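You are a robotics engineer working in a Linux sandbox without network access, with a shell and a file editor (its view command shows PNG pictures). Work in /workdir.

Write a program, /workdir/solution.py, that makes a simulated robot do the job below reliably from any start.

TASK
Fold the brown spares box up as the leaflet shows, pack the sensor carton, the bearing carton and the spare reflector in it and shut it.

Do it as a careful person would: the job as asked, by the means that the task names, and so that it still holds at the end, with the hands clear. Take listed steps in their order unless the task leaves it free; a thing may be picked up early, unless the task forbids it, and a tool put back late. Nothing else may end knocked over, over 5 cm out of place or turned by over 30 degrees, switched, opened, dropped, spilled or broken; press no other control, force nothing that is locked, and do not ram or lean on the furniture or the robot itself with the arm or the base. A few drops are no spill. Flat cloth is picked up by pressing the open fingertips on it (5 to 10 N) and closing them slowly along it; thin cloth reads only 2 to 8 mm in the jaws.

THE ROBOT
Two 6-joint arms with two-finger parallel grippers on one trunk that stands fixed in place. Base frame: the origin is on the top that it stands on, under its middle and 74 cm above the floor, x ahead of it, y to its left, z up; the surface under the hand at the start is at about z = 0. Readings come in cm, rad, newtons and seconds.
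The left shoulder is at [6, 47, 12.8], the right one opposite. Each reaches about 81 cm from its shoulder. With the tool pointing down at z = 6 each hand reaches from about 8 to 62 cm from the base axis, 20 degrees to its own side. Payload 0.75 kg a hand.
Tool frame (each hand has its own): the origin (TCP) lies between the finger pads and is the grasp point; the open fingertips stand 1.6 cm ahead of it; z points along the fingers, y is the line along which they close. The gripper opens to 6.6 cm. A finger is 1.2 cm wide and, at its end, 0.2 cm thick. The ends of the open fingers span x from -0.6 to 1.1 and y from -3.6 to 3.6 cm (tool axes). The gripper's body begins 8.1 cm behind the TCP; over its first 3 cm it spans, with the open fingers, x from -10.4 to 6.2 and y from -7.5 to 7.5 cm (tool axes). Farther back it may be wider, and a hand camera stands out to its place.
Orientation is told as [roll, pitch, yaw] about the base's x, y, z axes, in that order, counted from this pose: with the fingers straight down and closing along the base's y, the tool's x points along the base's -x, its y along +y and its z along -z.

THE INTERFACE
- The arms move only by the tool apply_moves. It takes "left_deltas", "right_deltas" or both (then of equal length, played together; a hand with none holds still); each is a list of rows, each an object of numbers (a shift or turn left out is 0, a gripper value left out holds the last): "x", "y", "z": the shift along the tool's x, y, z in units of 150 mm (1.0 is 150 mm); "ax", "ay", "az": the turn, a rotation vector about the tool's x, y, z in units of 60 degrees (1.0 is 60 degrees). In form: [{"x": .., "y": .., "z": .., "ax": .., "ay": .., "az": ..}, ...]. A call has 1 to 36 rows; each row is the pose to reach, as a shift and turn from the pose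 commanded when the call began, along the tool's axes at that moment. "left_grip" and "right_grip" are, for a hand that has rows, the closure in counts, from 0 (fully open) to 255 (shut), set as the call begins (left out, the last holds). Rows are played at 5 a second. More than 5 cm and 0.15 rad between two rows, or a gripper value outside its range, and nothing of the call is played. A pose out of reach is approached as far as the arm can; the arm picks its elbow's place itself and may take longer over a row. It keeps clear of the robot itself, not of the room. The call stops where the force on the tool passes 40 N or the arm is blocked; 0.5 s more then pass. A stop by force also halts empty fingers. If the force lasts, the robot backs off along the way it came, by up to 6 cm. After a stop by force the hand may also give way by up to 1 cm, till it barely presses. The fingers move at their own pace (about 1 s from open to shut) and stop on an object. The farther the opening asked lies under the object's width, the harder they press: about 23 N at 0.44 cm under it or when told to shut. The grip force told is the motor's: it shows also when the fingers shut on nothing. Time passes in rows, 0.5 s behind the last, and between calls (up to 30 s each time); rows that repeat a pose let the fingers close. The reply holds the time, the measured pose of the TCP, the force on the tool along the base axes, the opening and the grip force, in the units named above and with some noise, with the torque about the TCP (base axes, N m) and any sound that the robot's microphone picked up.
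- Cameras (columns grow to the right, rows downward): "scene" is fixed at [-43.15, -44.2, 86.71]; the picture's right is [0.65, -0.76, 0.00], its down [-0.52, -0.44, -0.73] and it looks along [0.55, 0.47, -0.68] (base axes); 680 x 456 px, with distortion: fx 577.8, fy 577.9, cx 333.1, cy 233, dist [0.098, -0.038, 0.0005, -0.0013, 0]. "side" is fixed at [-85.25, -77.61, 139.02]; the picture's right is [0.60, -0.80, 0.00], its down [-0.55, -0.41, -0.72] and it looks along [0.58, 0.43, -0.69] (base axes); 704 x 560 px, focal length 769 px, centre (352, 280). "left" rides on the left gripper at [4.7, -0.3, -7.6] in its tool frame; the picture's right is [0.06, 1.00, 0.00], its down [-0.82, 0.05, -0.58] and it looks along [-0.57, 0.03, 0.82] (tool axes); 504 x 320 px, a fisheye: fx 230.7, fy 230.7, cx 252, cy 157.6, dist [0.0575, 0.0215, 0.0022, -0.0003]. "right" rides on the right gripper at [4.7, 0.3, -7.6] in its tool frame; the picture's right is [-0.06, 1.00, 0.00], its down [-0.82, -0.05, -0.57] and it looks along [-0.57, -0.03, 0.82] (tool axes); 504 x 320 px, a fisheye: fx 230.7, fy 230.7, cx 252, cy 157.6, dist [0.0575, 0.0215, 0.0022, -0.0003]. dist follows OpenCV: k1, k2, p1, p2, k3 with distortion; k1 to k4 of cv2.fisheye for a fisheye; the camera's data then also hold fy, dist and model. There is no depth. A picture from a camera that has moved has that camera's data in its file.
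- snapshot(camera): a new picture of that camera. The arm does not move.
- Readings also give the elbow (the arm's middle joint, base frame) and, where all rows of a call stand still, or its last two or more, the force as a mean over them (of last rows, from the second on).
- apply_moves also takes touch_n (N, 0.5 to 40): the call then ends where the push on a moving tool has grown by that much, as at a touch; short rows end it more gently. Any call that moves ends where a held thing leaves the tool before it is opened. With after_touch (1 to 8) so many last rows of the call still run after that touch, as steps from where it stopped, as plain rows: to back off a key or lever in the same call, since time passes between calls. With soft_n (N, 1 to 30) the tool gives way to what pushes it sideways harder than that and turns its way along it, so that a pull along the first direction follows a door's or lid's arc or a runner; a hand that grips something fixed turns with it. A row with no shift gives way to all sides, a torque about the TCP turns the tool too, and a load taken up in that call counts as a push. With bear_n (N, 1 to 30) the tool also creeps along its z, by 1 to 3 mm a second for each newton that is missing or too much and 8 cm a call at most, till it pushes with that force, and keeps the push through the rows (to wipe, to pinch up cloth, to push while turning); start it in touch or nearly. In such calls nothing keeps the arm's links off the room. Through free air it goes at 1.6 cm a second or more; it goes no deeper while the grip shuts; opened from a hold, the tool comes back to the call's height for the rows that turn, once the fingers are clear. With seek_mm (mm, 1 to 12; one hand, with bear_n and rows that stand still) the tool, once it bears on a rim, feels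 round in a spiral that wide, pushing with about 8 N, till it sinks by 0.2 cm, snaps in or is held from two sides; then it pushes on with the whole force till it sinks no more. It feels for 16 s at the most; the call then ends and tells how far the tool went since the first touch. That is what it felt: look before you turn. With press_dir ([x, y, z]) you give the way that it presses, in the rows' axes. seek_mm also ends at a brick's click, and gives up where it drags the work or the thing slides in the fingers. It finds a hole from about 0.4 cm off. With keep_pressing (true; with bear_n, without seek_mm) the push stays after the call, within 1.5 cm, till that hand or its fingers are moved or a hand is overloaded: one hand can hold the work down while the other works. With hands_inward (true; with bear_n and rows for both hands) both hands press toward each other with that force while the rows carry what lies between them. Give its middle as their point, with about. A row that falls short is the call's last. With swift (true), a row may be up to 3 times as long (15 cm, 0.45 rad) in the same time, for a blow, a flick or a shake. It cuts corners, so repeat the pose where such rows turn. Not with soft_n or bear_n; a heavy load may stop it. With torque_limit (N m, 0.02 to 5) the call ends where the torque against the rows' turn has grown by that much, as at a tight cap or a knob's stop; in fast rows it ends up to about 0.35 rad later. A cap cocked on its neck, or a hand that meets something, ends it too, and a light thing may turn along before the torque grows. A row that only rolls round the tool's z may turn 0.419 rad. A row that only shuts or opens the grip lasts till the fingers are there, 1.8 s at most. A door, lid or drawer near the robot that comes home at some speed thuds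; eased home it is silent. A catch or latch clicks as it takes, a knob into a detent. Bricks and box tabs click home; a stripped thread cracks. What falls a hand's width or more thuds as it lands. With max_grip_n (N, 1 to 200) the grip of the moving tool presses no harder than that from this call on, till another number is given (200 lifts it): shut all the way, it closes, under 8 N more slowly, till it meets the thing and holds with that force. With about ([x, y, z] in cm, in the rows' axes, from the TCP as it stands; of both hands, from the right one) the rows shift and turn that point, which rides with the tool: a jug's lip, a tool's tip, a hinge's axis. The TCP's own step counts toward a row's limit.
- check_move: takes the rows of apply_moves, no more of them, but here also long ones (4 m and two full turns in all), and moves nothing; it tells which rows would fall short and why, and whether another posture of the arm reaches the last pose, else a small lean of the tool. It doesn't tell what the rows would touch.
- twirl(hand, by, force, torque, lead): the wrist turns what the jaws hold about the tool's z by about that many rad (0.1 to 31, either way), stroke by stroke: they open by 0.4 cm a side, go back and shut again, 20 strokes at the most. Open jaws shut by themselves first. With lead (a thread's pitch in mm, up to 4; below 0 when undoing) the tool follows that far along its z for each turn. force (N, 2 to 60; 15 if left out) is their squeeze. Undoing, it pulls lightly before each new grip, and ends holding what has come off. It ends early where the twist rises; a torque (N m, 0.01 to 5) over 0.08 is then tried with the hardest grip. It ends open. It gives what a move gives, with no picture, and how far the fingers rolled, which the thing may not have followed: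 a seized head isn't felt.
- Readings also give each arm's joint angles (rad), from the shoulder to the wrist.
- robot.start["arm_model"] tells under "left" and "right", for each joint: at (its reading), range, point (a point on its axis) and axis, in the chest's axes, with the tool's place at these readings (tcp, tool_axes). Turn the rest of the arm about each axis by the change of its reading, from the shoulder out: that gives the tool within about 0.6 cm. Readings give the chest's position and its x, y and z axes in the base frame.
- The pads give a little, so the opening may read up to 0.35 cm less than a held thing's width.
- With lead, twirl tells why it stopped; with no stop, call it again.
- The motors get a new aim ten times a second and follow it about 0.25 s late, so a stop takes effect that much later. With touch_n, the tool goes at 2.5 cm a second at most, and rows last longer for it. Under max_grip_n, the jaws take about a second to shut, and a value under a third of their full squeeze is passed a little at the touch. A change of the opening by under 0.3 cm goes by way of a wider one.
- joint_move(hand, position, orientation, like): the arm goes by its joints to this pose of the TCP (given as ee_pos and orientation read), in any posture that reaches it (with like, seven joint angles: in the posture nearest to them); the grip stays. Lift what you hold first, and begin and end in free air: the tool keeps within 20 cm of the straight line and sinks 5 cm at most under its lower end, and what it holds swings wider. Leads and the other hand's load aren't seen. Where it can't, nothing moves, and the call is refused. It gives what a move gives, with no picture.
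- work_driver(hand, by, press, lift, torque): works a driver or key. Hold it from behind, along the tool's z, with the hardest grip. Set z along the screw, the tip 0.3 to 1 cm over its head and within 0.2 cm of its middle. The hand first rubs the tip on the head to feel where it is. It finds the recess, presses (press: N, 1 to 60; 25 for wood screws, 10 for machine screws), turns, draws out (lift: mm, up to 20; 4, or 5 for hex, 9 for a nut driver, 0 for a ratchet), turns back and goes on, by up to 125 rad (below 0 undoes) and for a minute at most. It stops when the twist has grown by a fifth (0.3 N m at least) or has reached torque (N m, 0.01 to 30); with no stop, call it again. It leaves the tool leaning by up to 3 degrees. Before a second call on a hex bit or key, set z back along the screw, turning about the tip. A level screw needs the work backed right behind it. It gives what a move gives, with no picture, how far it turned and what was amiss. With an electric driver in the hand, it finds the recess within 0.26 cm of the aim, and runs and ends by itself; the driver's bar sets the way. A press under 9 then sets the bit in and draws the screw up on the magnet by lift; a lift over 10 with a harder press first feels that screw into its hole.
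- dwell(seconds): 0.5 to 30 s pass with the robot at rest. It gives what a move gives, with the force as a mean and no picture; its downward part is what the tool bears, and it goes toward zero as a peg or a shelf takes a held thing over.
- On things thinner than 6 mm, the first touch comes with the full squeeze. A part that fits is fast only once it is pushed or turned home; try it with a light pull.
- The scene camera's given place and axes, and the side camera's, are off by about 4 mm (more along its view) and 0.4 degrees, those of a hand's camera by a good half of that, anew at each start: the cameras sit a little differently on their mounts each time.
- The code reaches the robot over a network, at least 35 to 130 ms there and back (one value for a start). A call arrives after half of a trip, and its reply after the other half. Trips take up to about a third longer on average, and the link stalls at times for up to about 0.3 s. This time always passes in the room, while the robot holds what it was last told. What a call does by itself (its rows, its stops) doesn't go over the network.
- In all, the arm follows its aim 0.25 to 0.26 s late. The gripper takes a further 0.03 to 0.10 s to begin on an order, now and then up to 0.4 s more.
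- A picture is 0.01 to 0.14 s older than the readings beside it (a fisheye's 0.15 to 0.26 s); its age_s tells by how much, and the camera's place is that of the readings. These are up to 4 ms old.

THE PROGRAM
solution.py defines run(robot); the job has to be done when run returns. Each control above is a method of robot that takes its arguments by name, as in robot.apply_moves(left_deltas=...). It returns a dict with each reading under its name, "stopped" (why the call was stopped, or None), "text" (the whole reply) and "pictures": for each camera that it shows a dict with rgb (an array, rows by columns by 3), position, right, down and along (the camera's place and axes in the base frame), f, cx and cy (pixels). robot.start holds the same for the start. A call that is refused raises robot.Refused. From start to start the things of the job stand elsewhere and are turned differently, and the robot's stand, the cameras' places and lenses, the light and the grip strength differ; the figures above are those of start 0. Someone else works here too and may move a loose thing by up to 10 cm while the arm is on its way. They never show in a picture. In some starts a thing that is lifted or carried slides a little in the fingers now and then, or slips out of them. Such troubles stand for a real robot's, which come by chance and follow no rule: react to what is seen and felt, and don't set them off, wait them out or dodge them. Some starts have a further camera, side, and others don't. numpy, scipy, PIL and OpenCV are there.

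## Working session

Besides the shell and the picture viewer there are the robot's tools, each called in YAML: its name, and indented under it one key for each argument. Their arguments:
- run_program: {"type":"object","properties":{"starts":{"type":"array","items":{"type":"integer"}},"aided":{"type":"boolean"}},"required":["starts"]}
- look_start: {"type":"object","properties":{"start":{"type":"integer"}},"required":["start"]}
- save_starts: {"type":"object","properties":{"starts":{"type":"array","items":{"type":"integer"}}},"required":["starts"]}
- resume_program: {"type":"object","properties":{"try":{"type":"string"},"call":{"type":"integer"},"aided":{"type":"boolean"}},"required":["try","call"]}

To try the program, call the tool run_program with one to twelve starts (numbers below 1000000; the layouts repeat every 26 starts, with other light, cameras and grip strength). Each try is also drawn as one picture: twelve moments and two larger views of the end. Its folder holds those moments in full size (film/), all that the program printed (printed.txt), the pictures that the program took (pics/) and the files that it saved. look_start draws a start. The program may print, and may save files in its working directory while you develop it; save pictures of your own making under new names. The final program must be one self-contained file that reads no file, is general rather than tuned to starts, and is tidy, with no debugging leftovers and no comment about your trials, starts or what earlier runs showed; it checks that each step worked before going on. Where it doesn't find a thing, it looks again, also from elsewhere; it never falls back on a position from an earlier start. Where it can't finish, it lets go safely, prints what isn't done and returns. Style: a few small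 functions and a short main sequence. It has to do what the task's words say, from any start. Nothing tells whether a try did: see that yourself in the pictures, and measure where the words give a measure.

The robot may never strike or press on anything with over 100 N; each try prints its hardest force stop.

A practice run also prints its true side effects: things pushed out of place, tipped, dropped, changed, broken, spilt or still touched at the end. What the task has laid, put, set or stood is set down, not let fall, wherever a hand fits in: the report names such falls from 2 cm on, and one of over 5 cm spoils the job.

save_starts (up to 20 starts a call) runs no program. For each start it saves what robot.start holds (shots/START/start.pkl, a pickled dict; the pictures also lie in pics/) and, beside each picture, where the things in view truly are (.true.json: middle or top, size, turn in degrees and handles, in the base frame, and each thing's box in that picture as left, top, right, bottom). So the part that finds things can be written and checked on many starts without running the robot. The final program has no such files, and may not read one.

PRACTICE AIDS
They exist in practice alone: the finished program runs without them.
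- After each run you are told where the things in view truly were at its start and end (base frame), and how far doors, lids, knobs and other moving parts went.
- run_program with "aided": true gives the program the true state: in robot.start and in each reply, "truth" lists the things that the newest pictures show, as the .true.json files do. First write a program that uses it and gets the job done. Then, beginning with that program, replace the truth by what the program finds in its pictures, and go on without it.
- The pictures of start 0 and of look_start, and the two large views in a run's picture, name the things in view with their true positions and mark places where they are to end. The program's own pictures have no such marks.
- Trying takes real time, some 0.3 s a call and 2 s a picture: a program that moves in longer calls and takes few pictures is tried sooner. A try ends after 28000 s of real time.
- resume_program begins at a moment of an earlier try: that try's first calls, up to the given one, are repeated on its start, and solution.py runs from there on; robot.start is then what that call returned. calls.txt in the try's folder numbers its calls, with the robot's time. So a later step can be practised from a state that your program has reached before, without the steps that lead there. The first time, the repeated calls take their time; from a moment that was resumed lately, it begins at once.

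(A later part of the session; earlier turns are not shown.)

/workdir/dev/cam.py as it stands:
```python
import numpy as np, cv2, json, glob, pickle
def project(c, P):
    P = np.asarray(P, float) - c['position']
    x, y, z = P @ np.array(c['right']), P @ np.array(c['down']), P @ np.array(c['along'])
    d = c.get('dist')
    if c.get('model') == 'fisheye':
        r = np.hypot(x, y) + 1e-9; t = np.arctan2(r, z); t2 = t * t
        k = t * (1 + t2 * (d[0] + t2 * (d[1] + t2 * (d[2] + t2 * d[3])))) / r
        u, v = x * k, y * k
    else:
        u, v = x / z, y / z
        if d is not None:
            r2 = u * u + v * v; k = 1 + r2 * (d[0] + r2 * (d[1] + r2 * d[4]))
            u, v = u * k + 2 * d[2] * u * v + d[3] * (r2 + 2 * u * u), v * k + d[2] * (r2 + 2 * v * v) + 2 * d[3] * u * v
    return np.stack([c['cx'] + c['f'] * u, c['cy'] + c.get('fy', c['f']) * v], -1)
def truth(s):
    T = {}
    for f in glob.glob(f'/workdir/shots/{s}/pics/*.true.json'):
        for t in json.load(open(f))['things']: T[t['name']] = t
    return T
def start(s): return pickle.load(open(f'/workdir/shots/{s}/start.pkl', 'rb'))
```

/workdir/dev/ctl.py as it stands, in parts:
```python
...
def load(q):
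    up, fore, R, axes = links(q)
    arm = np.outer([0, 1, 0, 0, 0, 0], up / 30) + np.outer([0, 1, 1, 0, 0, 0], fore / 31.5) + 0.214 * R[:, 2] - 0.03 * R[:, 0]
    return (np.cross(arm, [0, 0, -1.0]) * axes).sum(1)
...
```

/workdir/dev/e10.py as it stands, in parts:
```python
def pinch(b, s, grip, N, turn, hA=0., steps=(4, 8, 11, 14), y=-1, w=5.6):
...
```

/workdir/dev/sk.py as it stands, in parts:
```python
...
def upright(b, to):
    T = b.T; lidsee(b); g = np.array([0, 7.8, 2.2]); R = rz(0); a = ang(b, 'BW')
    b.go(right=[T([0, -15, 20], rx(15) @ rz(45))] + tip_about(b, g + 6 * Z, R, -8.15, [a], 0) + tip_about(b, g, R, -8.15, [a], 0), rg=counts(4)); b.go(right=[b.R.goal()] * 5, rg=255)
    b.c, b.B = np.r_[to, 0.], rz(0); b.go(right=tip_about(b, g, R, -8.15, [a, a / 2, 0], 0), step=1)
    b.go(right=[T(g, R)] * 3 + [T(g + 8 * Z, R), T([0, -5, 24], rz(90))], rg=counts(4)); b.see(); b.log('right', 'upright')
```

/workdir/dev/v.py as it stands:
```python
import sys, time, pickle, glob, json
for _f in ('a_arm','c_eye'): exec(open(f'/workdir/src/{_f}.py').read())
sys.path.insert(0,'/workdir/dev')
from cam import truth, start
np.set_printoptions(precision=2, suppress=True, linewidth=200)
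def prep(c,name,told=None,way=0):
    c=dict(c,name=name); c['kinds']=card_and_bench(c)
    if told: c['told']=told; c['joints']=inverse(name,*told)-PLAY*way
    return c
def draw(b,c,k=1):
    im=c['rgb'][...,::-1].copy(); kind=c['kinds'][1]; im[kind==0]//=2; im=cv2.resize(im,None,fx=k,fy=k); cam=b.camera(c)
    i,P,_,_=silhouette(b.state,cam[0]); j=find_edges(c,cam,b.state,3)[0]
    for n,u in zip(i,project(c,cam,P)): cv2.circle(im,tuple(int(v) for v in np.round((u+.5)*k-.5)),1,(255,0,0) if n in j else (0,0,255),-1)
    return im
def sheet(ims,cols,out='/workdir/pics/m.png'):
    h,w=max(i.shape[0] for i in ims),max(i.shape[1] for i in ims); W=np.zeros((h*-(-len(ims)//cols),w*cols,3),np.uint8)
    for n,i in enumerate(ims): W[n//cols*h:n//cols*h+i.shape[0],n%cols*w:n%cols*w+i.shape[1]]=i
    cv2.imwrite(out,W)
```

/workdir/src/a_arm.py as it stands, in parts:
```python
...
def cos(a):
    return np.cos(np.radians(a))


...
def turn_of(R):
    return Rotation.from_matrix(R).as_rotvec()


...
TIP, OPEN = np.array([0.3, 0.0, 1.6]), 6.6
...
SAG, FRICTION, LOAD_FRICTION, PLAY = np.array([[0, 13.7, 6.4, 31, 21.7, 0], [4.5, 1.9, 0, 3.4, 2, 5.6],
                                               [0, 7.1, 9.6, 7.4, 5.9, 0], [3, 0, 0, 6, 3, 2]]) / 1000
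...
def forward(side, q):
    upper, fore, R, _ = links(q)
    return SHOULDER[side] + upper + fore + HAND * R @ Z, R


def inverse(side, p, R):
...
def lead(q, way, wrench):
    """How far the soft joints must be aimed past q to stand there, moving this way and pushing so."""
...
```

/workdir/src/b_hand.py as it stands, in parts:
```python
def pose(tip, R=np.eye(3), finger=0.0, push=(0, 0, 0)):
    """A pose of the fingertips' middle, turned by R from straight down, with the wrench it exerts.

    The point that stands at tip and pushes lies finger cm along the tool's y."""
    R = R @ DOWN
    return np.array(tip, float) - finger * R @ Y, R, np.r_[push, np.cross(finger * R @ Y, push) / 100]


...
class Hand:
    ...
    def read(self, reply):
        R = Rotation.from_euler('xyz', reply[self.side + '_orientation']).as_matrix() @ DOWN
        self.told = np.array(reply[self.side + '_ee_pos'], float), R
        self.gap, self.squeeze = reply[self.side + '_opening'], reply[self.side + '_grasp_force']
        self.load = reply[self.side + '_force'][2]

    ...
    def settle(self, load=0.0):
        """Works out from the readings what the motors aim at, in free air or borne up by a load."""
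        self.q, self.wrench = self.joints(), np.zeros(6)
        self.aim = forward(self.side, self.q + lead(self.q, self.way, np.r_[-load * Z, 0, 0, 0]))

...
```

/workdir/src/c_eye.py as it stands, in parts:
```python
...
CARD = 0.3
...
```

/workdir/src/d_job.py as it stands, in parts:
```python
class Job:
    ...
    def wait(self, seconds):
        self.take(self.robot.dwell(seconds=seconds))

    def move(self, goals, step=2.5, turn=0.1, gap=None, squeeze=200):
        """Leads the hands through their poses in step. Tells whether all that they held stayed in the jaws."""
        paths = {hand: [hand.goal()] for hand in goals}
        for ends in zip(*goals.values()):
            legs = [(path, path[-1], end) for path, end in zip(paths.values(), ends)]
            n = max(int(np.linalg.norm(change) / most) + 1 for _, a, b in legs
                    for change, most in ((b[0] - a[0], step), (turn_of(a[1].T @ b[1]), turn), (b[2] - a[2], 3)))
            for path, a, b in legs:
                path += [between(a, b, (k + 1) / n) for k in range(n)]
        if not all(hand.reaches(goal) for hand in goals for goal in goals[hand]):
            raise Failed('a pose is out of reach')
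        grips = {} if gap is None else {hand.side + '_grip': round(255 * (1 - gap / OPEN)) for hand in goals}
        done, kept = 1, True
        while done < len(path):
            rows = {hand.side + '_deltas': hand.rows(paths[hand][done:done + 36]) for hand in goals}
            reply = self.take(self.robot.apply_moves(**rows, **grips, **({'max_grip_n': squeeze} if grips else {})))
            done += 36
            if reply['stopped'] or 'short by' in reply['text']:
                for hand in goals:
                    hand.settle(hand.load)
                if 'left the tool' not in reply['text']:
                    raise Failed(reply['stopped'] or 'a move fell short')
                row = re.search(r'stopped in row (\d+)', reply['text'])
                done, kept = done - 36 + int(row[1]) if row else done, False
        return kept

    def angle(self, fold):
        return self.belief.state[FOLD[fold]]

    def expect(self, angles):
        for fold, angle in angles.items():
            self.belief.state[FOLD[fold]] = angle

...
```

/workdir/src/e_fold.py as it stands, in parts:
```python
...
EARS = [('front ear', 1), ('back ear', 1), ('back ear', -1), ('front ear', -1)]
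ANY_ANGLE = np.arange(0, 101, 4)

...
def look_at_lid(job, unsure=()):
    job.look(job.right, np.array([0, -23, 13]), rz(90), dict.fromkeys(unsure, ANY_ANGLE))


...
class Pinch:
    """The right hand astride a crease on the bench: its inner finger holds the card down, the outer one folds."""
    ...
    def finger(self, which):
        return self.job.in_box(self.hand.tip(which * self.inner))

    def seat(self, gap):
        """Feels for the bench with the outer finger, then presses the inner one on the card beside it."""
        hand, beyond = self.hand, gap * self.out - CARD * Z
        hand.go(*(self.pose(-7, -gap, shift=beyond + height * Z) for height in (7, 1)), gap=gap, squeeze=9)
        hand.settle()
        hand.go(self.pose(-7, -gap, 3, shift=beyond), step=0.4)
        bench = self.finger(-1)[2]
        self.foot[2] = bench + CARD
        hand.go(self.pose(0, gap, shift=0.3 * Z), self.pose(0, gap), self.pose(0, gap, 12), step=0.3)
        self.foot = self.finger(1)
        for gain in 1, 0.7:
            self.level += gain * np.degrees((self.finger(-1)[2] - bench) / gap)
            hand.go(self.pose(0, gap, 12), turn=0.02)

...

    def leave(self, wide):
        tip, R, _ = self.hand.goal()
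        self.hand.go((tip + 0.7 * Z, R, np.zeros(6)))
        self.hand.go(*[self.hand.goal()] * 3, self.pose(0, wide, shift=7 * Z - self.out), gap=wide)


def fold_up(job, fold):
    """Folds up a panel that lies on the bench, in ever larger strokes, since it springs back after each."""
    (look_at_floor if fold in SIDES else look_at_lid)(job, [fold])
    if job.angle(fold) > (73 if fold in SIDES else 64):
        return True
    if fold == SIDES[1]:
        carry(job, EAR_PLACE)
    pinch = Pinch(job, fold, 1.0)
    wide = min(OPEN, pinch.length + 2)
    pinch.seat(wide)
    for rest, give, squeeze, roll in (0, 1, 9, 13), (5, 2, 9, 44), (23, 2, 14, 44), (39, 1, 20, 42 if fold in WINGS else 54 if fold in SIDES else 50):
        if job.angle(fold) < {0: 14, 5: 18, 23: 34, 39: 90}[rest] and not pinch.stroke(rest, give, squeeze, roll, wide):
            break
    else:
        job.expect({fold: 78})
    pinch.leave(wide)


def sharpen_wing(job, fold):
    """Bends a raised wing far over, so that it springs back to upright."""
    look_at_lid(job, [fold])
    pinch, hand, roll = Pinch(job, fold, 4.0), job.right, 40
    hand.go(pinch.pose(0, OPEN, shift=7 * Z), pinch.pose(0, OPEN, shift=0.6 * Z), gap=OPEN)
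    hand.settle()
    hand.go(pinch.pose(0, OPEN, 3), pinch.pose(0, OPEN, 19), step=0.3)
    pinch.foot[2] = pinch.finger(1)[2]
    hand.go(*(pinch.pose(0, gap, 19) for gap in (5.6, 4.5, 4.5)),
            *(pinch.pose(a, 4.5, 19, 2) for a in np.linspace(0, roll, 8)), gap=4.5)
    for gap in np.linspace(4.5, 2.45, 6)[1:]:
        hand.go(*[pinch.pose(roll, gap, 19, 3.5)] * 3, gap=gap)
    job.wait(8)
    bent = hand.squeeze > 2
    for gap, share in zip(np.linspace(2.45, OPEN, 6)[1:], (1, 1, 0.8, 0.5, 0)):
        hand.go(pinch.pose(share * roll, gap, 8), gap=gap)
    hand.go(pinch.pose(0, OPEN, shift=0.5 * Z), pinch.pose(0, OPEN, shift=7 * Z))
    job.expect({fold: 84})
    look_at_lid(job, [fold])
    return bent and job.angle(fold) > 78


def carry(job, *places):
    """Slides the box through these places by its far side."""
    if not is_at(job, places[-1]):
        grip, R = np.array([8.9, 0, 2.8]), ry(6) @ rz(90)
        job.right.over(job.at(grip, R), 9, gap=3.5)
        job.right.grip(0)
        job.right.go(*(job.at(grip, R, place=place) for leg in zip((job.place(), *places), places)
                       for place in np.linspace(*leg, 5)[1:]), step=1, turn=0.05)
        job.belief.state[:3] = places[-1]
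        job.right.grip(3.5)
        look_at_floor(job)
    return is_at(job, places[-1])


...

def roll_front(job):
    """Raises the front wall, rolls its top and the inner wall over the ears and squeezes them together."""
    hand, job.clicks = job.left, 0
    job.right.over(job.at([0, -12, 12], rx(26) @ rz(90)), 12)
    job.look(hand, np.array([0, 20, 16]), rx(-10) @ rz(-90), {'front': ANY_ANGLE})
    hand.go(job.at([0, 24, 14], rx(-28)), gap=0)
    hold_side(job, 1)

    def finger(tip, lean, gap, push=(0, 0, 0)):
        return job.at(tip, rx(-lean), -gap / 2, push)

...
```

```bash
cd /workdir; ./C 058_start3 293 301 | sed 's/roll_front//';./C 058_start3 317 346 | grep -v -E 'view:|^V'; ./C 058_start3 388 403; python3 - <<'E'
exec(open('/workdir/dev/v.py').read())
f=open('/workdir/runs/058_start3/raw.pkl','rb'); R=[]
try:
    while 1: R.append(pickle.load(f))
except EOFError: pass
E=[]
for n,h,aim,told,way,w,F,T,st in R:
    if n>(295 if h=='left' else 413): continue
    q=inverse(h,*told)-PLAY*way; F=np.array(F); T=np.array(T)
    o=[]
    for wy,wr in((way,np.zeros(6)),(way,np.r_[0,0,-F[2],0,0,0]),(way,np.r_[-F,0,0,0]),(0*way,np.r_[-F,0,0,0]),(0*way,np.r_[-F,-T]),(0*way,.8*np.r_[-F,-T])):
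        p,Rr=forward(h,q+lead(q,wy,wr)); o.append(np.r_[p+Rr@TIP-aim[0]-aim[1]@TIP,np.degrees(np.linalg.norm(turn_of(Rr.T@aim[1])))])
    E.append((abs(F[2])>5,o))
for c in (0,1):
    e=np.array([o for k,o in E if k==c]); print(len(e)); print(np.c_[e.mean(0),e.std(0)])
E
```

```text
  293 :850 l -0.0,7.1,3.3 e-0.0,0.5,-1.0 F1,-0,5 w4.95/0 IW=16 WT=96
  294 :850 l 0.1,6.9,2.6 e0.1,0.4,-0.6 F1,-1,6 w3.96/0 box 17.8,-12.3,0.0 IW=25 WT=98
  295 :850 l -0.0,7.5,1.3 e-0.0,0.6,-1.0 F1,-3,4 w2.94/3 IW=50
  296 :850 l -0.1,7.8,1.3 e-0.1,0.3,-0.5 F-1,1,1 w3.42/2 box 17.7,-11.9,0.0 IW=54 WT=92 FW=88
!! 296 :850 stopped in row 2 (left hand): the held thing left the tool; the commanded pose is now the measured one
  297 :851 l -0.0,7.4,1.3 e-0.0,-0.4,0.4 F0,-2,8 w1.83/26 box 17.8,-12.8,-1.0 IW=79 WT=86
  298 :853 l -0.0,7.4,1.3 e-0.0,-0.3,0.4 F-1,-1,7 w1.74/23 IW=82 WT=83
  299 :853 l -0.0,7.5,1.3 e-0.0,-0.3,0.4 F0,-1,7 w1.68/21 IW=85 WT=81
  300 :853 l 0.0,7.6,1.3 e0.0,-0.2,0.4 F-0,1,7 w0.81/32 IW=107 WT=74 FW=90 BW=-4
  301 :856 l 0.0,7.6,1.3 e0.0,-0.2,0.4 F-1,1,6 w0.81/33 box 17.8,-13.1,-1.0
  317 grip_front:881 r -0.1,7.7,2.4 e-0.1,-0.1,0.2 F1,-0,1 w3.99/0
  318 grip_front:882 r -0.1,7.7,2.2 e-0.1,-0.1,0.0 F0,-0,5 w0.84/33
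  319 fold_back:893 r -0.2,4.3,9.3 e-0.2,-0.3,-0.6 F2,2,2 w0.87/33 box 17.7,-13.9,-1.0 t=25 LID=5 BW=20
  320 fold_back:894 r -1.5,18.4,9.6 e-0.1,-0.3,-0.3 F-0,-2,-1 w0.87/34 box 16.4,0.1,-1.0 BW=17
  321 fold_back:897 r -0.3,-11.2,16.0 e-0.3,0.1,0.1 F-0,-1,6 w0.93/33 box 16.3,-0.5,0.0 t=87 BE+=89 LID=0 BW=87 BE-=89
  322 fold_back:898 r -0.3,-11.3,16.0 e-0.3,-0.0,0.1 F-1,-2,9 w0.90/33
  323 fold_back:899 r -0.2,2.3,12.1 e-0.2,-0.1,-0.2 F-2,-2,-0 w0.84/33 box 15.9,0.5,0.0 t=39 IW=100 BE+=87 BW=40 BE-=88
  324 fold_back:900 r -0.2,2.3,12.0 e-0.2,-0.1,-0.4 F-1,-3,0 w4.05/0
  325 fold_back:901 r -0.1,-1.9,16.8 e-0.1,-0.2,-0.1 F-0,3,-0 w4.05/0
  326 fold_back:902 r -0.1,-20.0,17.1 e-0.1,-0.0,0.1 F1,2,1 w4.05/0
  327 fold_back:903 l 0.0,6.0,4.6 e0.0,-0.1,0.1 F0,1,-0 w0.00/25
# 16 331 fold_up [('wing', 1)] 21:23:50
  336 seat:660 r 10.1,-21.9,1.4 e-0.1,0.1,0.0 F0,1,1 w6.00/0
  337 seat:662 r 10.0,-22.0,0.3 e-0.2,-0.0,-0.1 F-2,-2,11 w5.97/0
  338 seat:665 r 10.1,-21.9,0.1 e-0.1,0.1,-0.0 F1,1,22 w6.00/0
  339 seat:669 r 10.2,-21.8,-0.0 e0.1,0.1,-0.0 F-0,-0,16 w6.00/0
  340 seat:669 r 10.1,-21.8,-0.0 e0.1,0.1,-0.0 F-0,1,17 w6.00/0
  341 stroke:676 r 9.6,-22.0,0.0 e0.2,-0.2,0.0 F8,3,13 w5.01/8 BW=38
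  342 stroke:681 r 9.3,-22.0,0.6 e-0.3,-0.1,0.0 F2,-0,16 w4.74/0
  343 stroke:682 r 8.7,-21.9,0.5 e-0.9,-0.0,-0.1 F-1,1,19 w3.57/0
  344 leave:695 r 9.3,-21.7,1.2 e-0.3,0.2,-0.1 F-1,0,-2 w3.60/0 t=37
  345 leave:696 r 9.0,-21.8,7.0 e-0.1,0.1,-0.0 F-1,0,-1 w5.91/0
  388 sharpen_wing:721 r 7.8,-21.9,1.0 e0.2,0.1,0.1 F-0,0,1 w6.60/0
  389 sharpen_wing:723 r 7.6,-22.2,0.2 e0.1,-0.2,-0.1 F2,-0,31 w6.57/0
  390 sharpen_wing:725 r 5.9,-22.0,1.6 e-0.1,-0.0,-0.0 F-1,0,29 w4.29/0 W+=109
  391 sharpen_wing:728 r 5.7,-22.0,1.4 e-0.1,-0.0,-0.0 F-2,1,32 w3.87/0 W+=115
  392 sharpen_wing:728 r 5.5,-22.0,1.3 e-0.1,-0.0,-0.0 F4,3,25 w3.42/0 W+=121
  393 sharpen_wing:728 r 5.4,-22.0,1.2 e-0.1,-0.0,0.0 F1,3,28 w3.06/0 W+=127
  394 sharpen_wing:728 r 5.3,-22.0,1.0 e-0.1,-0.0,-0.0 F-0,1,29 w2.64/0 W+=134
  395 sharpen_wing:728 r 5.1,-22.0,0.9 e-0.1,-0.0,-0.0 F-0,1,33 w2.16/0 W+=145
  396 sharpen_wing:729 r 5.1,-22.0,0.9 e-0.1,-0.0,-0.0 F1,1,29 w2.22/0
  397 sharpen_wing:732 r 5.4,-21.9,1.3 e-0.1,0.1,0.1 F-2,3,9 w3.27/0 W+=123
  398 sharpen_wing:732 r 5.7,-21.9,1.6 e-0.1,0.1,0.1 F-2,2,8 w4.11/0 W+=111
  399 sharpen_wing:732 r 6.4,-22.0,1.6 e0.0,0.0,0.2 F0,-2,13 w4.83/0 W+=95
  400 sharpen_wing:732 r 7.1,-22.1,1.3 e0.1,-0.1,0.1 F0,-1,9 w5.76/0 W+=80
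  401 sharpen_wing:732 r 7.8,-22.0,0.2 e0.2,-0.0,0.0 F0,-1,12 w6.57/0
  402 sharpen_wing:733 r 7.7,-22.1,7.0 e0.1,-0.1,-0.2 F1,-1,-2 w6.60/0
  403 view:533 r 7.6,-22.1,13.0 e0.1,-0.1,-0.0 F-0,-0,-2 w6.60/0
55
[[-0.02 -0.02 -0.02  0.52  0.19  0.14  0.22  0.34]
 [-0.03 -0.   -0.07  0.54  0.2   0.15  0.19  0.31]
 [-0.02 -0.05 -0.08  0.76  0.25  0.26  0.3   0.33]
 [ 0.03  0.03 -0.06  0.92  0.32  0.21  0.42  0.49]
 [ 0.04  0.04 -0.05  0.88  0.31  0.2   0.41  0.44]
 [ 0.04  0.05 -0.04  0.81  0.3   0.19  0.39  0.39]]
54
[[ 0.53  0.63  0.97  2.24  0.5   0.4   0.32  0.88]
 [-0.14 -0.48 -0.44  1.5   0.55  0.41  0.37  0.8 ]
 [-0.23 -0.53 -0.47  1.46  0.41  0.49  0.32  0.7 ]
 [-0.21 -0.47 -0.35  1.5   0.31  0.43  0.28  0.64]
 [-0.2  -0.43 -0.33  1.36  0.24  0.4   0.24  0.46]
 [-0.04 -0.2  -0.06  0.9   0.2   0.27  0.18  0.29]]
```

```bash
cd /workdir; grep -o 'W+=[0-9]*$' runs/058_start3/log.txt | cut -c4- | tr '\n' ' '; echo; ls runs/049_start0; grep -o -E 'W[+-]=? ?[0-9.]+' runs/049_start0/log.txt | tr '\n' ' ' | cut -c1-700; echo; grep -n -A22 'def overfold' dev/sk.py | cut -c1-200
```

```text
2 18 50 25 27 72 40 37 85 122 87 109 115 121 127 134 145 123 111 95 80 110 117 123 129 135 144 125 113 96 80 110 117 122 129 137 144 125 113 97 81 109 116 123 128 134 143 125 112 95 81 111 117 123 128 136 145 127 111 86 81 110 117 123 128 135 144 126 112 96 81 
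calls.txt
dat.pkl
film
film.png
log.txt
pics
printed.txt
solution.py
W+=84 W-=112 W+=84 W-=150 W+=84 W-=89 W+=84 W-=89 W+=84 W-=89 W+=84 W-=89 W+=84 W-=89 W+=84 W-=89 W+=84 W-=89 W+=85 W-=89 W+=86 W-=89 W+=87 W-=89 W+=87 W-=89 W+=87 W-=89 W+=87 W-=89 W+=87 W-=89 W+=87 W-=89 W+=85 W-=89 W+=85 W-=89 

45:def overfold(b, hinge, az, flip, back=4., end=2.2, t=-40, N=19):
46-    P = Pivot(b, az, flip); n = rz(az)[:, 0]; c = np.r_[hinge, .3] - back * n; W = back + 2.6; m = back + .5
47-    b.go(right=[P.pose(c + 7 * Z, 0, W), P.pose(c + .6 * Z, 0, W)], rg=counts(W), max_grip_n=200)
48-    b.go(right=[P.pose(c, 0, W, 3), P.pose(c, 0, W, N)], step=.3); LOG(P.B()); c[2] = P.B()[2]
49-    b.go(right=[P.pose(c, 0, w, N) for w in (W - 1, m, m)] + [P.pose(c, x, m, N, 2) for x in np.linspace(0, t, 8)], rg=counts(m)); b.log('right', b.R.opening, P.off(b.R.opening))
50-    for w in np.linspace(m, end, 6)[1:]:
51-        b.go(right=[P.pose(c, t, w, N, 3.5)] * 3, rg=counts(w))
52-    wait(b, 8); b.log('right', b.R.opening, P.off(b.R.opening))
53-    for w, x in zip(np.linspace(end, W, 6)[1:], (t, t, t * .8, t * .5, 0)): b.go(right=[P.pose(c, x, w, 8)], rg=counts(w))
54-    b.go(right=[P.pose(c + .5 * Z, 0, W)] + [P.pose(c + 7 * Z, 0, W)], rg=counts(W)); b.log('right', 'rest')
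55-def ear(b, sx, sy, name, over=150, N=1, r=3.5, z=2.6, turn=.1, keep=False):
56-    b.see(); H = np.array([8.65 * sx, 7.8 * sy, z]); a0 = -90 if sx * sy > 0 else 90; s = np.nan_to_num(ang(b, name))
57-    def pose(a, N=0, up=0, out=0): return b.T(H + r * np.array([-sx * sind(a), sy * cosd(a), 0]) + up * Z + out * sx * X, rz(a0 + sx * sy * max(a, 0)), F=-N * Z)
58-    b.go(right=[b.T([0, 0, 10], rz(a0 / 9 + 10))] * (a0 < 0) + [pose(s, 0, 5), pose(s)], rg=counts(4), max_grip_n=200)
59-    b.go(right=[pose(s)] * 4 + [pose(0, N)], rg=255)
60-    b.go(right=[pose(x, N) for x in np.linspace(0, over, 16)[1:]], turn=turn)
61-    wait(b, 8); b.log('right', 'held')
62-    b.go(right=[pose(x, N) for x in np.linspace(over, 88, 5)[1:]])
63-    if keep: return
64-    b.go(right=[pose(88)] * 3 + [pose(88, 0, 6)], rg=counts(3))
65-    b.go(right=[b.T([0, -3, 10], rz(90))])
66-def hold(b, h, p, R, N=12):
67-    T = b.T; p = np.r_[p, .4]
```

```bash
cd /workdir
python3 - <<'E'
p='src/d_job.py'; s=open(p).read()
s=s.replace("hand.settle(hand.load)","hand.settle(0.72 * hand.load)")
open(p,'w').write(s)
p='src/b_hand.py'; s=open(p).read()
s=s.replace("    def go(",'''    def softness(self):
        """How far the fingertips yield upward per newton."""
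        free, pressed = (forward(self.side, self.q + lead(self.q, 0, np.r_[f * Z, 0, 0, 0]))[0] for f in (0, 1))
        return (pressed - free)[2]

    def go(''')
open(p,'w').write(s)
p='src/e_fold.py'; s=open(p).read()
a=s.index("    def seat("); b=s.index("    def leave(")
s=s[:a]+'''    def bear(self, gap, down=PRESS):
        """Presses the inner finger on the card, and corrects the card's height by the force that this took."""
        self.hand.go(self.pose(0, gap, down), step=0.3, turn=0.02)
        self.foot[2] += 0.7 * (self.hand.load - down - 3) * self.hand.softness()

    def seat(self, gap):
        """Feels for the bench with the outer finger, then presses the inner one on the card beside it."""
        hand, beyond = self.hand, gap * self.out - CARD * Z
        hand.go(*(self.pose(-7, -gap, shift=beyond + height * Z) for height in (7, 1)), gap=gap, squeeze=12)
        hand.settle()
        hand.go(self.pose(-7, -gap, 3, shift=beyond), step=0.4)
        bench = self.finger(-1)[2]
        self.foot[2] = bench + CARD
        hand.go(self.pose(0, gap, shift=0.3 * Z), self.pose(0, gap), self.pose(0, gap, 8), step=0.3)
        self.foot[:2] = self.finger(1)[:2]
        for gain in 1, 0.7, 0.5:
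            self.level += gain * np.degrees((self.finger(-1)[2] - bench) / gap)
            self.bear(gap)

    def stroke(self, rest, give, squeeze, roll, wide):
        """Nips the flap that stands at the angle rest and rolls it up. Tells whether it stayed in the jaws."""
        hand, clamp = self.hand, rest > 33
        gap = 0.8 if clamp else self.length * cos(rest) + 0.6
        least = max(gap - give, 0)
        hand.go(*(self.pose(0, g, PRESS) for g in np.linspace(wide, gap, int((wide - gap) / 1.2) + 3)),
                *[self.pose(0, gap, PRESS, 3)] * 3, gap=least, squeeze=squeeze)
        gap = hand.gap
        if gap < least + 0.1:
            return False
        hand.go(*(self.pose(a, gap, PRESS, 3) for a in np.r_[0, np.linspace(0, roll, 8)]), turn=0.06)
        self.job.wait(8 if clamp else 3)
        gap = hand.gap
        if gap < least + 0.1:
            return False
        if clamp:
            hand.go(*(self.pose(a, gap, 6) for a in np.linspace(roll, 0, 6)))
            return True
        hand.go(*(self.pose(roll, g, 6) for g in np.linspace(gap, wide, int((wide - gap) / 1.2) + 2)), gap=wide, squeeze=squeeze)
        hand.go(*(self.pose(a, wide, 6) for a in np.linspace(roll, 0, 4)[1:]))
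        self.bear(wide)
        return True

'''+s[b:]
s=s.replace("ANY_ANGLE = np.arange(0, 101, 4)","ANY_ANGLE, PRESS = np.arange(0, 101, 4), 15")
s=s.replace("(0, 1, 9, 13), (5, 2, 9, 44), (23, 2, 14, 44)","(0, 1, 12, 14), (5, 2, 12, 44), (23, 2.5, 14, 44)")
a=s.index("    hand.go(pinch.pose(0, OPEN, 3), pinch.pose(0, OPEN, 19)"); b=s.index("def carry(")
s=s[:a]+'''    for down in 6, 20:
        pinch.bear(OPEN, down)
    hand.go(*(pinch.pose(0, gap, 20) for gap in (5.6, 4.5, 4.5)),
            *(pinch.pose(a, 4.5, 20, 2) for a in np.linspace(0, roll, 8)), gap=4.5)
    for gap in np.linspace(4.5, 1.9, 7)[1:]:
        hand.go(*[pinch.pose(roll, gap, 20, 3.5)] * 3, gap=gap)
    job.wait(8)
    for gap, share in zip(np.linspace(1.9, OPEN, 6)[1:], (1, 1, 0.8, 0.5, 0)):
        hand.go(pinch.pose(share * roll, gap, 6), gap=gap)
    hand.go(pinch.pose(0, OPEN, shift=0.5 * Z), pinch.pose(0, OPEN, shift=7 * Z))
    job.expect({fold: 84})
    look_at_lid(job, [fold])
    return job.angle(fold) > 79


'''+s[b:]
s=s.replace('''springs back to upright."""
    look_at_lid(job, [fold])
''','''springs back to upright."""
''')
open(p,'w').write(s)
E
./mk 99 058_start3 16
```

```text
resume at call 331
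```

resume_program:
  try: "058_start3"
  call: 331
  aided: true

```text
start 3: the program ran to its end; ended at 1034 s after 176 calls; force stops 1, the hardest at 42 N; side effects: none; picture: runs/059_start3/film.png
truly, at the start (base frame, cm): brown spares box middle [12.8, -22.0, 0.2], turned 171.0 degrees; sensor carton middle [13.1, 16.1, 1.5], turned 176.0 degrees; brown spares box inside top [12.8, -22.1, 0.3], turned 171.0 degrees; bearing carton middle [14.1, 24.0, 1.4], turned 176.0 degrees; spare reflector middle [15.1, 31.9, 1.3], turned 169.0 degrees; brown spares box left front ear middle [25.4, -13.0, 0.2], turned to -0.0 degrees (shut 90.0, open 0.0); brown spares box inner wall middle [15.2, -6.1, 0.2], turned to 0.0 degrees (shut 90.0, open 0.0); orange wiper middle [35.2, 35.7, 1.9], its own corners [[25.3, 33.6, 2.6], [26.5, 41.3, 0.1], [45.1, 45.6, 0.1], [32.3, 31.2, 1.0]], 28% lying open; brown spares box wall top middle [14.8, -8.8, 0.2], turned to -0.0 degrees (shut 90.0, open 0.0); brown spares box front wall middle [14.4, -11.5, 0.2], turned to -0.0 degrees (shut 90.0, open 0.0); blue t-shirt middle [57.2, 37.6, 4.6], its own corners (two of the hem, then the upper outer ends) [[47.3, 41.9, 0.2], [50.5, 40.0, 0.1], [47.5, 33.6, 3.1], [47.5, 35.1, 0.4]], the middle of its top edge [63.0, 35.4, 7.9], 13% lying open; leaflet middle [48.3, -19.1, 13.3], turned -86.0 degrees; spares tray middle [14.1, 24.0, 0.7], turned 173.0 degrees; brown spares box left side middle [23.8, -23.6, 0.2], turned to 0.0 degrees (shut 90.0, open 0.0); brown spares box right front ear middle [3.5, -9.7, 0.2], turned to -0.0 degrees (shut 90.0, open 0.0); brown spares box right side middle [1.9, -20.3, 0.2], turned to 0.0 degrees (shut 90.0, open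 0.0)
truly, at the end (base frame, cm): brown spares box middle [14.9, -0.4, 0.2], turned 178.0 degrees; sensor carton middle [13.1, 16.1, 1.5], turned 176.0 degrees; brown spares box inside top [14.9, -0.6, 0.3], turned 178.0 degrees; bearing carton middle [14.1, 24.0, 1.4], turned 176.0 degrees; spare reflector middle [15.1, 31.9, 1.3], turned 169.0 degrees; brown spares box lid flap middle [14.0, -27.9, 10.8], turned to 0.4 degrees (shut 90.0, open 0.0); orange wiper middle [35.2, 35.7, 1.9], its own corners [[25.3, 33.6, 2.6], [26.5, 41.3, 0.1], [45.1, 45.6, 0.1], [32.3, 31.2, 1.0]], 28% lying open; brown spares box left lid wing middle [22.9, -19.2, 7.9], turned to 75.1 degrees (shut 90.0, open 0.0); brown spares box lid middle [14.3, -19.5, 6.2], turned to -1.6 degrees (shut 90.0, open 0.0); blue t-shirt middle [57.2, 37.6, 4.6], its own corners (two of the hem, then the upper outer ends) [[47.3, 41.9, 0.2], [50.5, 40.0, 0.1], [47.5, 33.6, 3.1], [47.5, 35.1, 0.4]], the middle of its top edge [63.0, 35.4, 7.9], 13% lying open; leaflet middle [48.3, -19.1, 13.3], turned -86.0 degrees; spares tray middle [14.1, 24.0, 0.7], turned 173.0 degrees; brown spares box right lid wing middle [4.2, -19.4, 6.4], turned to 0.4 degrees (shut 90.0, open 0.0); brown spares box left back ear middle [20.6, -8.6, 2.6], turned to 86.5 degrees (shut 90.0, open 0.0); brown spares box back wall middle [14.6, -10.7, 1.4], turned to 30.0 degrees (shut 90.0, open 0.0); brown spares box right back ear middle [8.6, -8.2, 2.6], turned to 87.2 degrees (shut 90.0, open 0.0)
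truly, parts that move: brown spares box left front ear turns from 90 (shut) to 0 (open) degrees: -0 at the start, -0 to 90 on the way, 89.6 at the end; brown spares box inner wall turns from 90 (shut) to 0 (open) degrees: 0 at the start, 0 to 106.8 on the way, 99.1 at the end; brown spares box wall top turns from 90 (shut) to 0 (open) degrees: -0 at the start, -0 to 98.3 on the way, 79.9 at the end; brown spares box front wall turns from 90 (shut) to 0 (open) degrees: -0 at the start, -0 to 90.5 on the way, 89.5 at the end; brown spares box left side turns from 90 (shut) to 0 (open) degrees: 0 at the start, 0 to 92.1 on the way, 88.7 at the end; brown spares box right front ear turns from 90 (shut) to 0 (open) degrees: -0 at the start, -0 to 104.2 on the way, 89.6 at the end; brown spares box right side turns from 90 (shut) to 0 (open) degrees: 0 at the start, 0 to 91.6 on the way, 88.7 at the end; brown spares box left back ear turns from 90 (shut) to 0 (open) degrees: 87.6 at the start, 86.5 to 89.4 on the way, 86.5 at the end
Not done: the wings
```

```bash
cd /workdir; N=50 W=140 ./L '059*'
```

```text
== 059_start3
# 16 331 fold_up [('wing', 1)] 21:39:54
V 335 ok 253 0.97 [16.2  0.3  0.5] [ 0.2 -0.2  0.5] W+=3/1
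V 351 ok 256 0.95 [16.  -0.   0.2] [ 0.2 -0.2  0.2] W+=8/2
V 386 LOST 185 0.74 [16.  -0.   0.2] [ 1.1 -0.   1.2] BW=0/12 W+=78/72 t=37/22
V 390 LOST 185 0.74 [16.  -0.   0.2] [ 1.1 -0.   1.2] BW=0/12 W+=78/72 t=37/22
V 394 ok 237 0.85 [15.2 -0.2  0.3] [ 0.3 -0.2  1.3] BW=0/12 W+=62/72
V 411 ok 196 0.75 [15.  -0.5  0.1] [ 0.3 -0.2  2.1] BW=0/12 W+=51/75
!! 417 bear:664 stopped in row 3 (right hand): the force on the tool passed its limit at 42 N (the readings are from after the stop); the co
!! FAILED 417 stopped in row 3 (right hand): the force on the tool passed  ['seat:679', 'bear:664', 'go:177', 'move:504']
V 431 LOST 151 0.57 [15.  -0.5  0.1] [ 0.1 -0.1  2.1] BW=0/30 W+=51/75 t=20/0
V 435 LOST 147 0.57 [15.  -0.5  0.1] [ 0.1 -0.1  2.1] BW=0/30 W+=51/75 t=20/0
V 439 LOST 150 0.54 [15.  -0.5  0.1] [ 0.1 -0.1  2.1] BW=0/30 W+=51/75 t=20/0
V 443 LOST 190 0.67 [15.  -0.5  0.1] [ 0.1 -0.1  2.1] BW=0/30 W+=51/75 t=20/0
!! FAILED 443 the box was not recognised ['persist:989', 'fold_up:712', 'look_at_lid:637', 'look:550']
V 455 LOST 148 0.56 [15.  -0.5  0.1] [ 0.1 -0.1  2.1] BW=0/30 W+=51/75 t=20/0
V 459 LOST 151 0.56 [15.  -0.5  0.1] [ 0.1 -0.1  2.1] BW=0/30 W+=51/75 t=20/0
V 463 LOST 144 0.54 [15.  -0.5  0.1] [ 0.1 -0.1  2.1] BW=0/30 W+=51/75 t=20/0
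V 467 LOST 199 0.67 [15.  -0.5  0.1] [ 0.1 -0.1  2.1] BW=0/30 W+=51/75 t=20/0
!! FAILED 467 the box was not recognised ['persist:989', 'fold_up:712', 'look_at_lid:637', 'look:550']
V 479 LOST 152 0.57 [15.  -0.5  0.1] [ 0.1 -0.1  2.1] BW=0/30 W+=51/75 t=20/0
V 483 LOST 152 0.57 [15.  -0.5  0.1] [ 0.1 -0.1  2.1] BW=0/30 W+=51/75 t=20/0
V 487 LOST 149 0.54 [15.  -0.5  0.1] [ 0.1 -0.1  2.1] BW=0/30 W+=51/75 t=20/0
V 491 LOST 203 0.68 [15.  -0.5  0.1] [ 0.1 -0.1  2.1] BW=0/30 W+=51/75 t=20/0
!! FAILED 491 the box was not recognised ['persist:989', 'fold_up:712', 'look_at_lid:637', 'look:550']
## GAVE UP
```

```bash
cd /workdir; ./C 059_start3 337 344 | sed 's/stroke//';./C 059_start3 353 384 | grep -v -E '^V' | sed 's/stroke//'
```

```text
  337 seat:672 r 10.0,-22.1,0.2 e-0.2,-0.1,-0.1 F-0,0,8 w5.88/0
  338 seat:675 r 10.2,-22.0,0.2 e-0.0,-0.0,0.0 F1,1,15 w5.91/0
  339 bear:664 r 10.2,-21.9,-0.0 e0.0,0.1,-0.0 F-1,1,18 w5.88/0
  340 bear:664 r 10.2,-21.9,-0.0 e0.0,0.1,-0.0 F-1,2,17 w5.88/0
  341 bear:664 r 10.2,-21.9,-0.0 e-0.0,0.1,0.0 F-1,1,22 w5.88/0
  342 :686 r 9.6,-22.3,-0.0 e0.1,-0.3,-0.3 F8,3,12 w4.92/10
  343 :691 r 8.9,-22.2,0.5 e-0.8,-0.2,-0.3 F0,1,17 w3.84/0
  344 :692 r 8.7,-22.2,0.5 e-0.9,-0.2,-0.4 F-0,1,16 w3.48/0
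  353 seat:672 r 10.0,-22.2,0.2 e-0.2,-0.2,-0.2 F-1,-2,8 w5.91/0
  354 seat:675 r 10.2,-22.1,0.2 e-0.0,-0.1,0.0 F0,1,16 w5.91/0
  355 bear:664 r 10.2,-22.0,-0.0 e0.1,0.1,-0.0 F-1,-0,20 w5.91/0
  356 bear:664 r 10.2,-22.0,-0.0 e0.0,0.1,-0.2 F1,2,14 w5.91/0
  357 bear:664 r 10.1,-22.1,-0.0 e-0.1,-0.0,0.1 F-3,-2,26 w5.91/0
  358 :686 r 9.4,-22.7,-0.0 e-0.1,-0.6,-0.5 F8,2,10 w4.71/10 box 15.7,-0.2,-1.0 t=35 BW=36
  359 :691 r 9.2,-22.6,0.6 e-0.4,-0.6,-0.4 F4,3,12 w4.65/10 W+=18
  360 :692 r 9.2,-22.6,0.6 e-0.4,-0.6,-0.4 F4,1,14 w4.62/9
  361 :699 r 9.7,-22.4,0.8 e-0.5,-0.3,-0.4 F-4,-3,7 w5.94/1 box 15.3,-0.1,-1.0 W+=5
  362 :700 r 9.8,-22.5,0.0 e-0.3,-0.4,-0.4 F-3,-4,6 w5.88/0
  363 bear:664 r 9.9,-22.4,0.0 e-0.3,-0.4,-0.4 F-5,-3,19 w5.85/0
  364 :686 r 9.3,-22.8,0.0 e-0.2,-0.7,-0.5 F7,1,10 w3.87/10
  365 :691 r 8.2,-22.6,1.4 e-0.5,-0.5,-0.5 F-1,-0,17 w3.66/10 box 14.8,-0.3,-1.0 W+=49
  366 :692 r 8.2,-22.6,1.4 e-0.5,-0.5,-0.5 F-1,0,19 w3.66/10
  367 :699 r 9.1,-22.4,2.3 e-0.4,-0.3,-0.3 F-2,0,2 w5.97/0 W+=24
  368 :700 r 9.9,-22.6,0.0 e-0.3,-0.5,-0.5 F-3,-5,5 w5.94/0
  369 bear:664 r 9.9,-22.6,0.0 e-0.3,-0.5,-0.5 F-2,-3,17 w5.94/0
  370 :686 r 9.1,-22.8,0.1 e-0.2,-0.7,-0.4 F5,-1,12 w3.42/12 W+=21
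  371 :691 r 7.9,-22.5,1.3 e-0.6,-0.4,-0.4 F-4,-2,19 w3.33/13 box 14.4,-0.3,0.0 W+=66
  372 :692 r 7.9,-22.5,1.3 e-0.6,-0.4,-0.4 F-4,-2,19 w3.33/12
  373 :699 r 9.0,-22.3,2.3 e-0.5,-0.2,-0.3 F-3,-1,3 w5.91/0 W+=36
  374 :700 r 9.9,-22.5,0.0 e-0.3,-0.4,-0.4 F-3,-2,4 w5.91/0 W+=33
  375 bear:664 r 9.9,-22.5,0.0 e-0.2,-0.4,-0.4 F-3,-2,16 w5.85/0
  376 :686 r 7.3,-22.7,0.2 e-0.3,-0.6,-0.3 F5,-1,14 w0.24/32 box 14.0,-0.7,2.0 W+=84
  377 :691 r 7.0,-22.5,0.2 e-0.4,-0.4,-0.4 F1,-3,20 w0.27/22 W+=121
  378 :692 r 6.9,-22.5,0.2 e-0.4,-0.4,-0.4 F-1,-1,21 w0.24/20
  379 :697 r 7.2,-22.5,0.3 e-0.1,-0.4,-0.2 F-1,-3,8 w0.21/20 W+=86
  380 leave:706 r 7.3,-22.3,1.1 e-0.1,-0.2,-0.1 F-1,0,-2 w0.21/19 box 14.8,-0.2,0.0 t=32 W+=84 LID=-2
  381 leave:707 r 9.1,-22.1,7.3 e-0.1,-0.1,-0.1 F-0,0,-2 w5.94/0 t=22 W+=72 BW=34
  382 view:538 r 9.2,-22.2,12.9 e0.0,-0.1,-0.1 F-0,0,-2 w5.94/0
  383 view:538 r -0.0,-23.1,12.9 e-0.0,-0.1,-0.1 F1,2,1 w6.54/0
  384 view:539 r -0.0,-23.1,12.9 e-0.0,-0.1,-0.1 F1,2,0 w6.54/0
```

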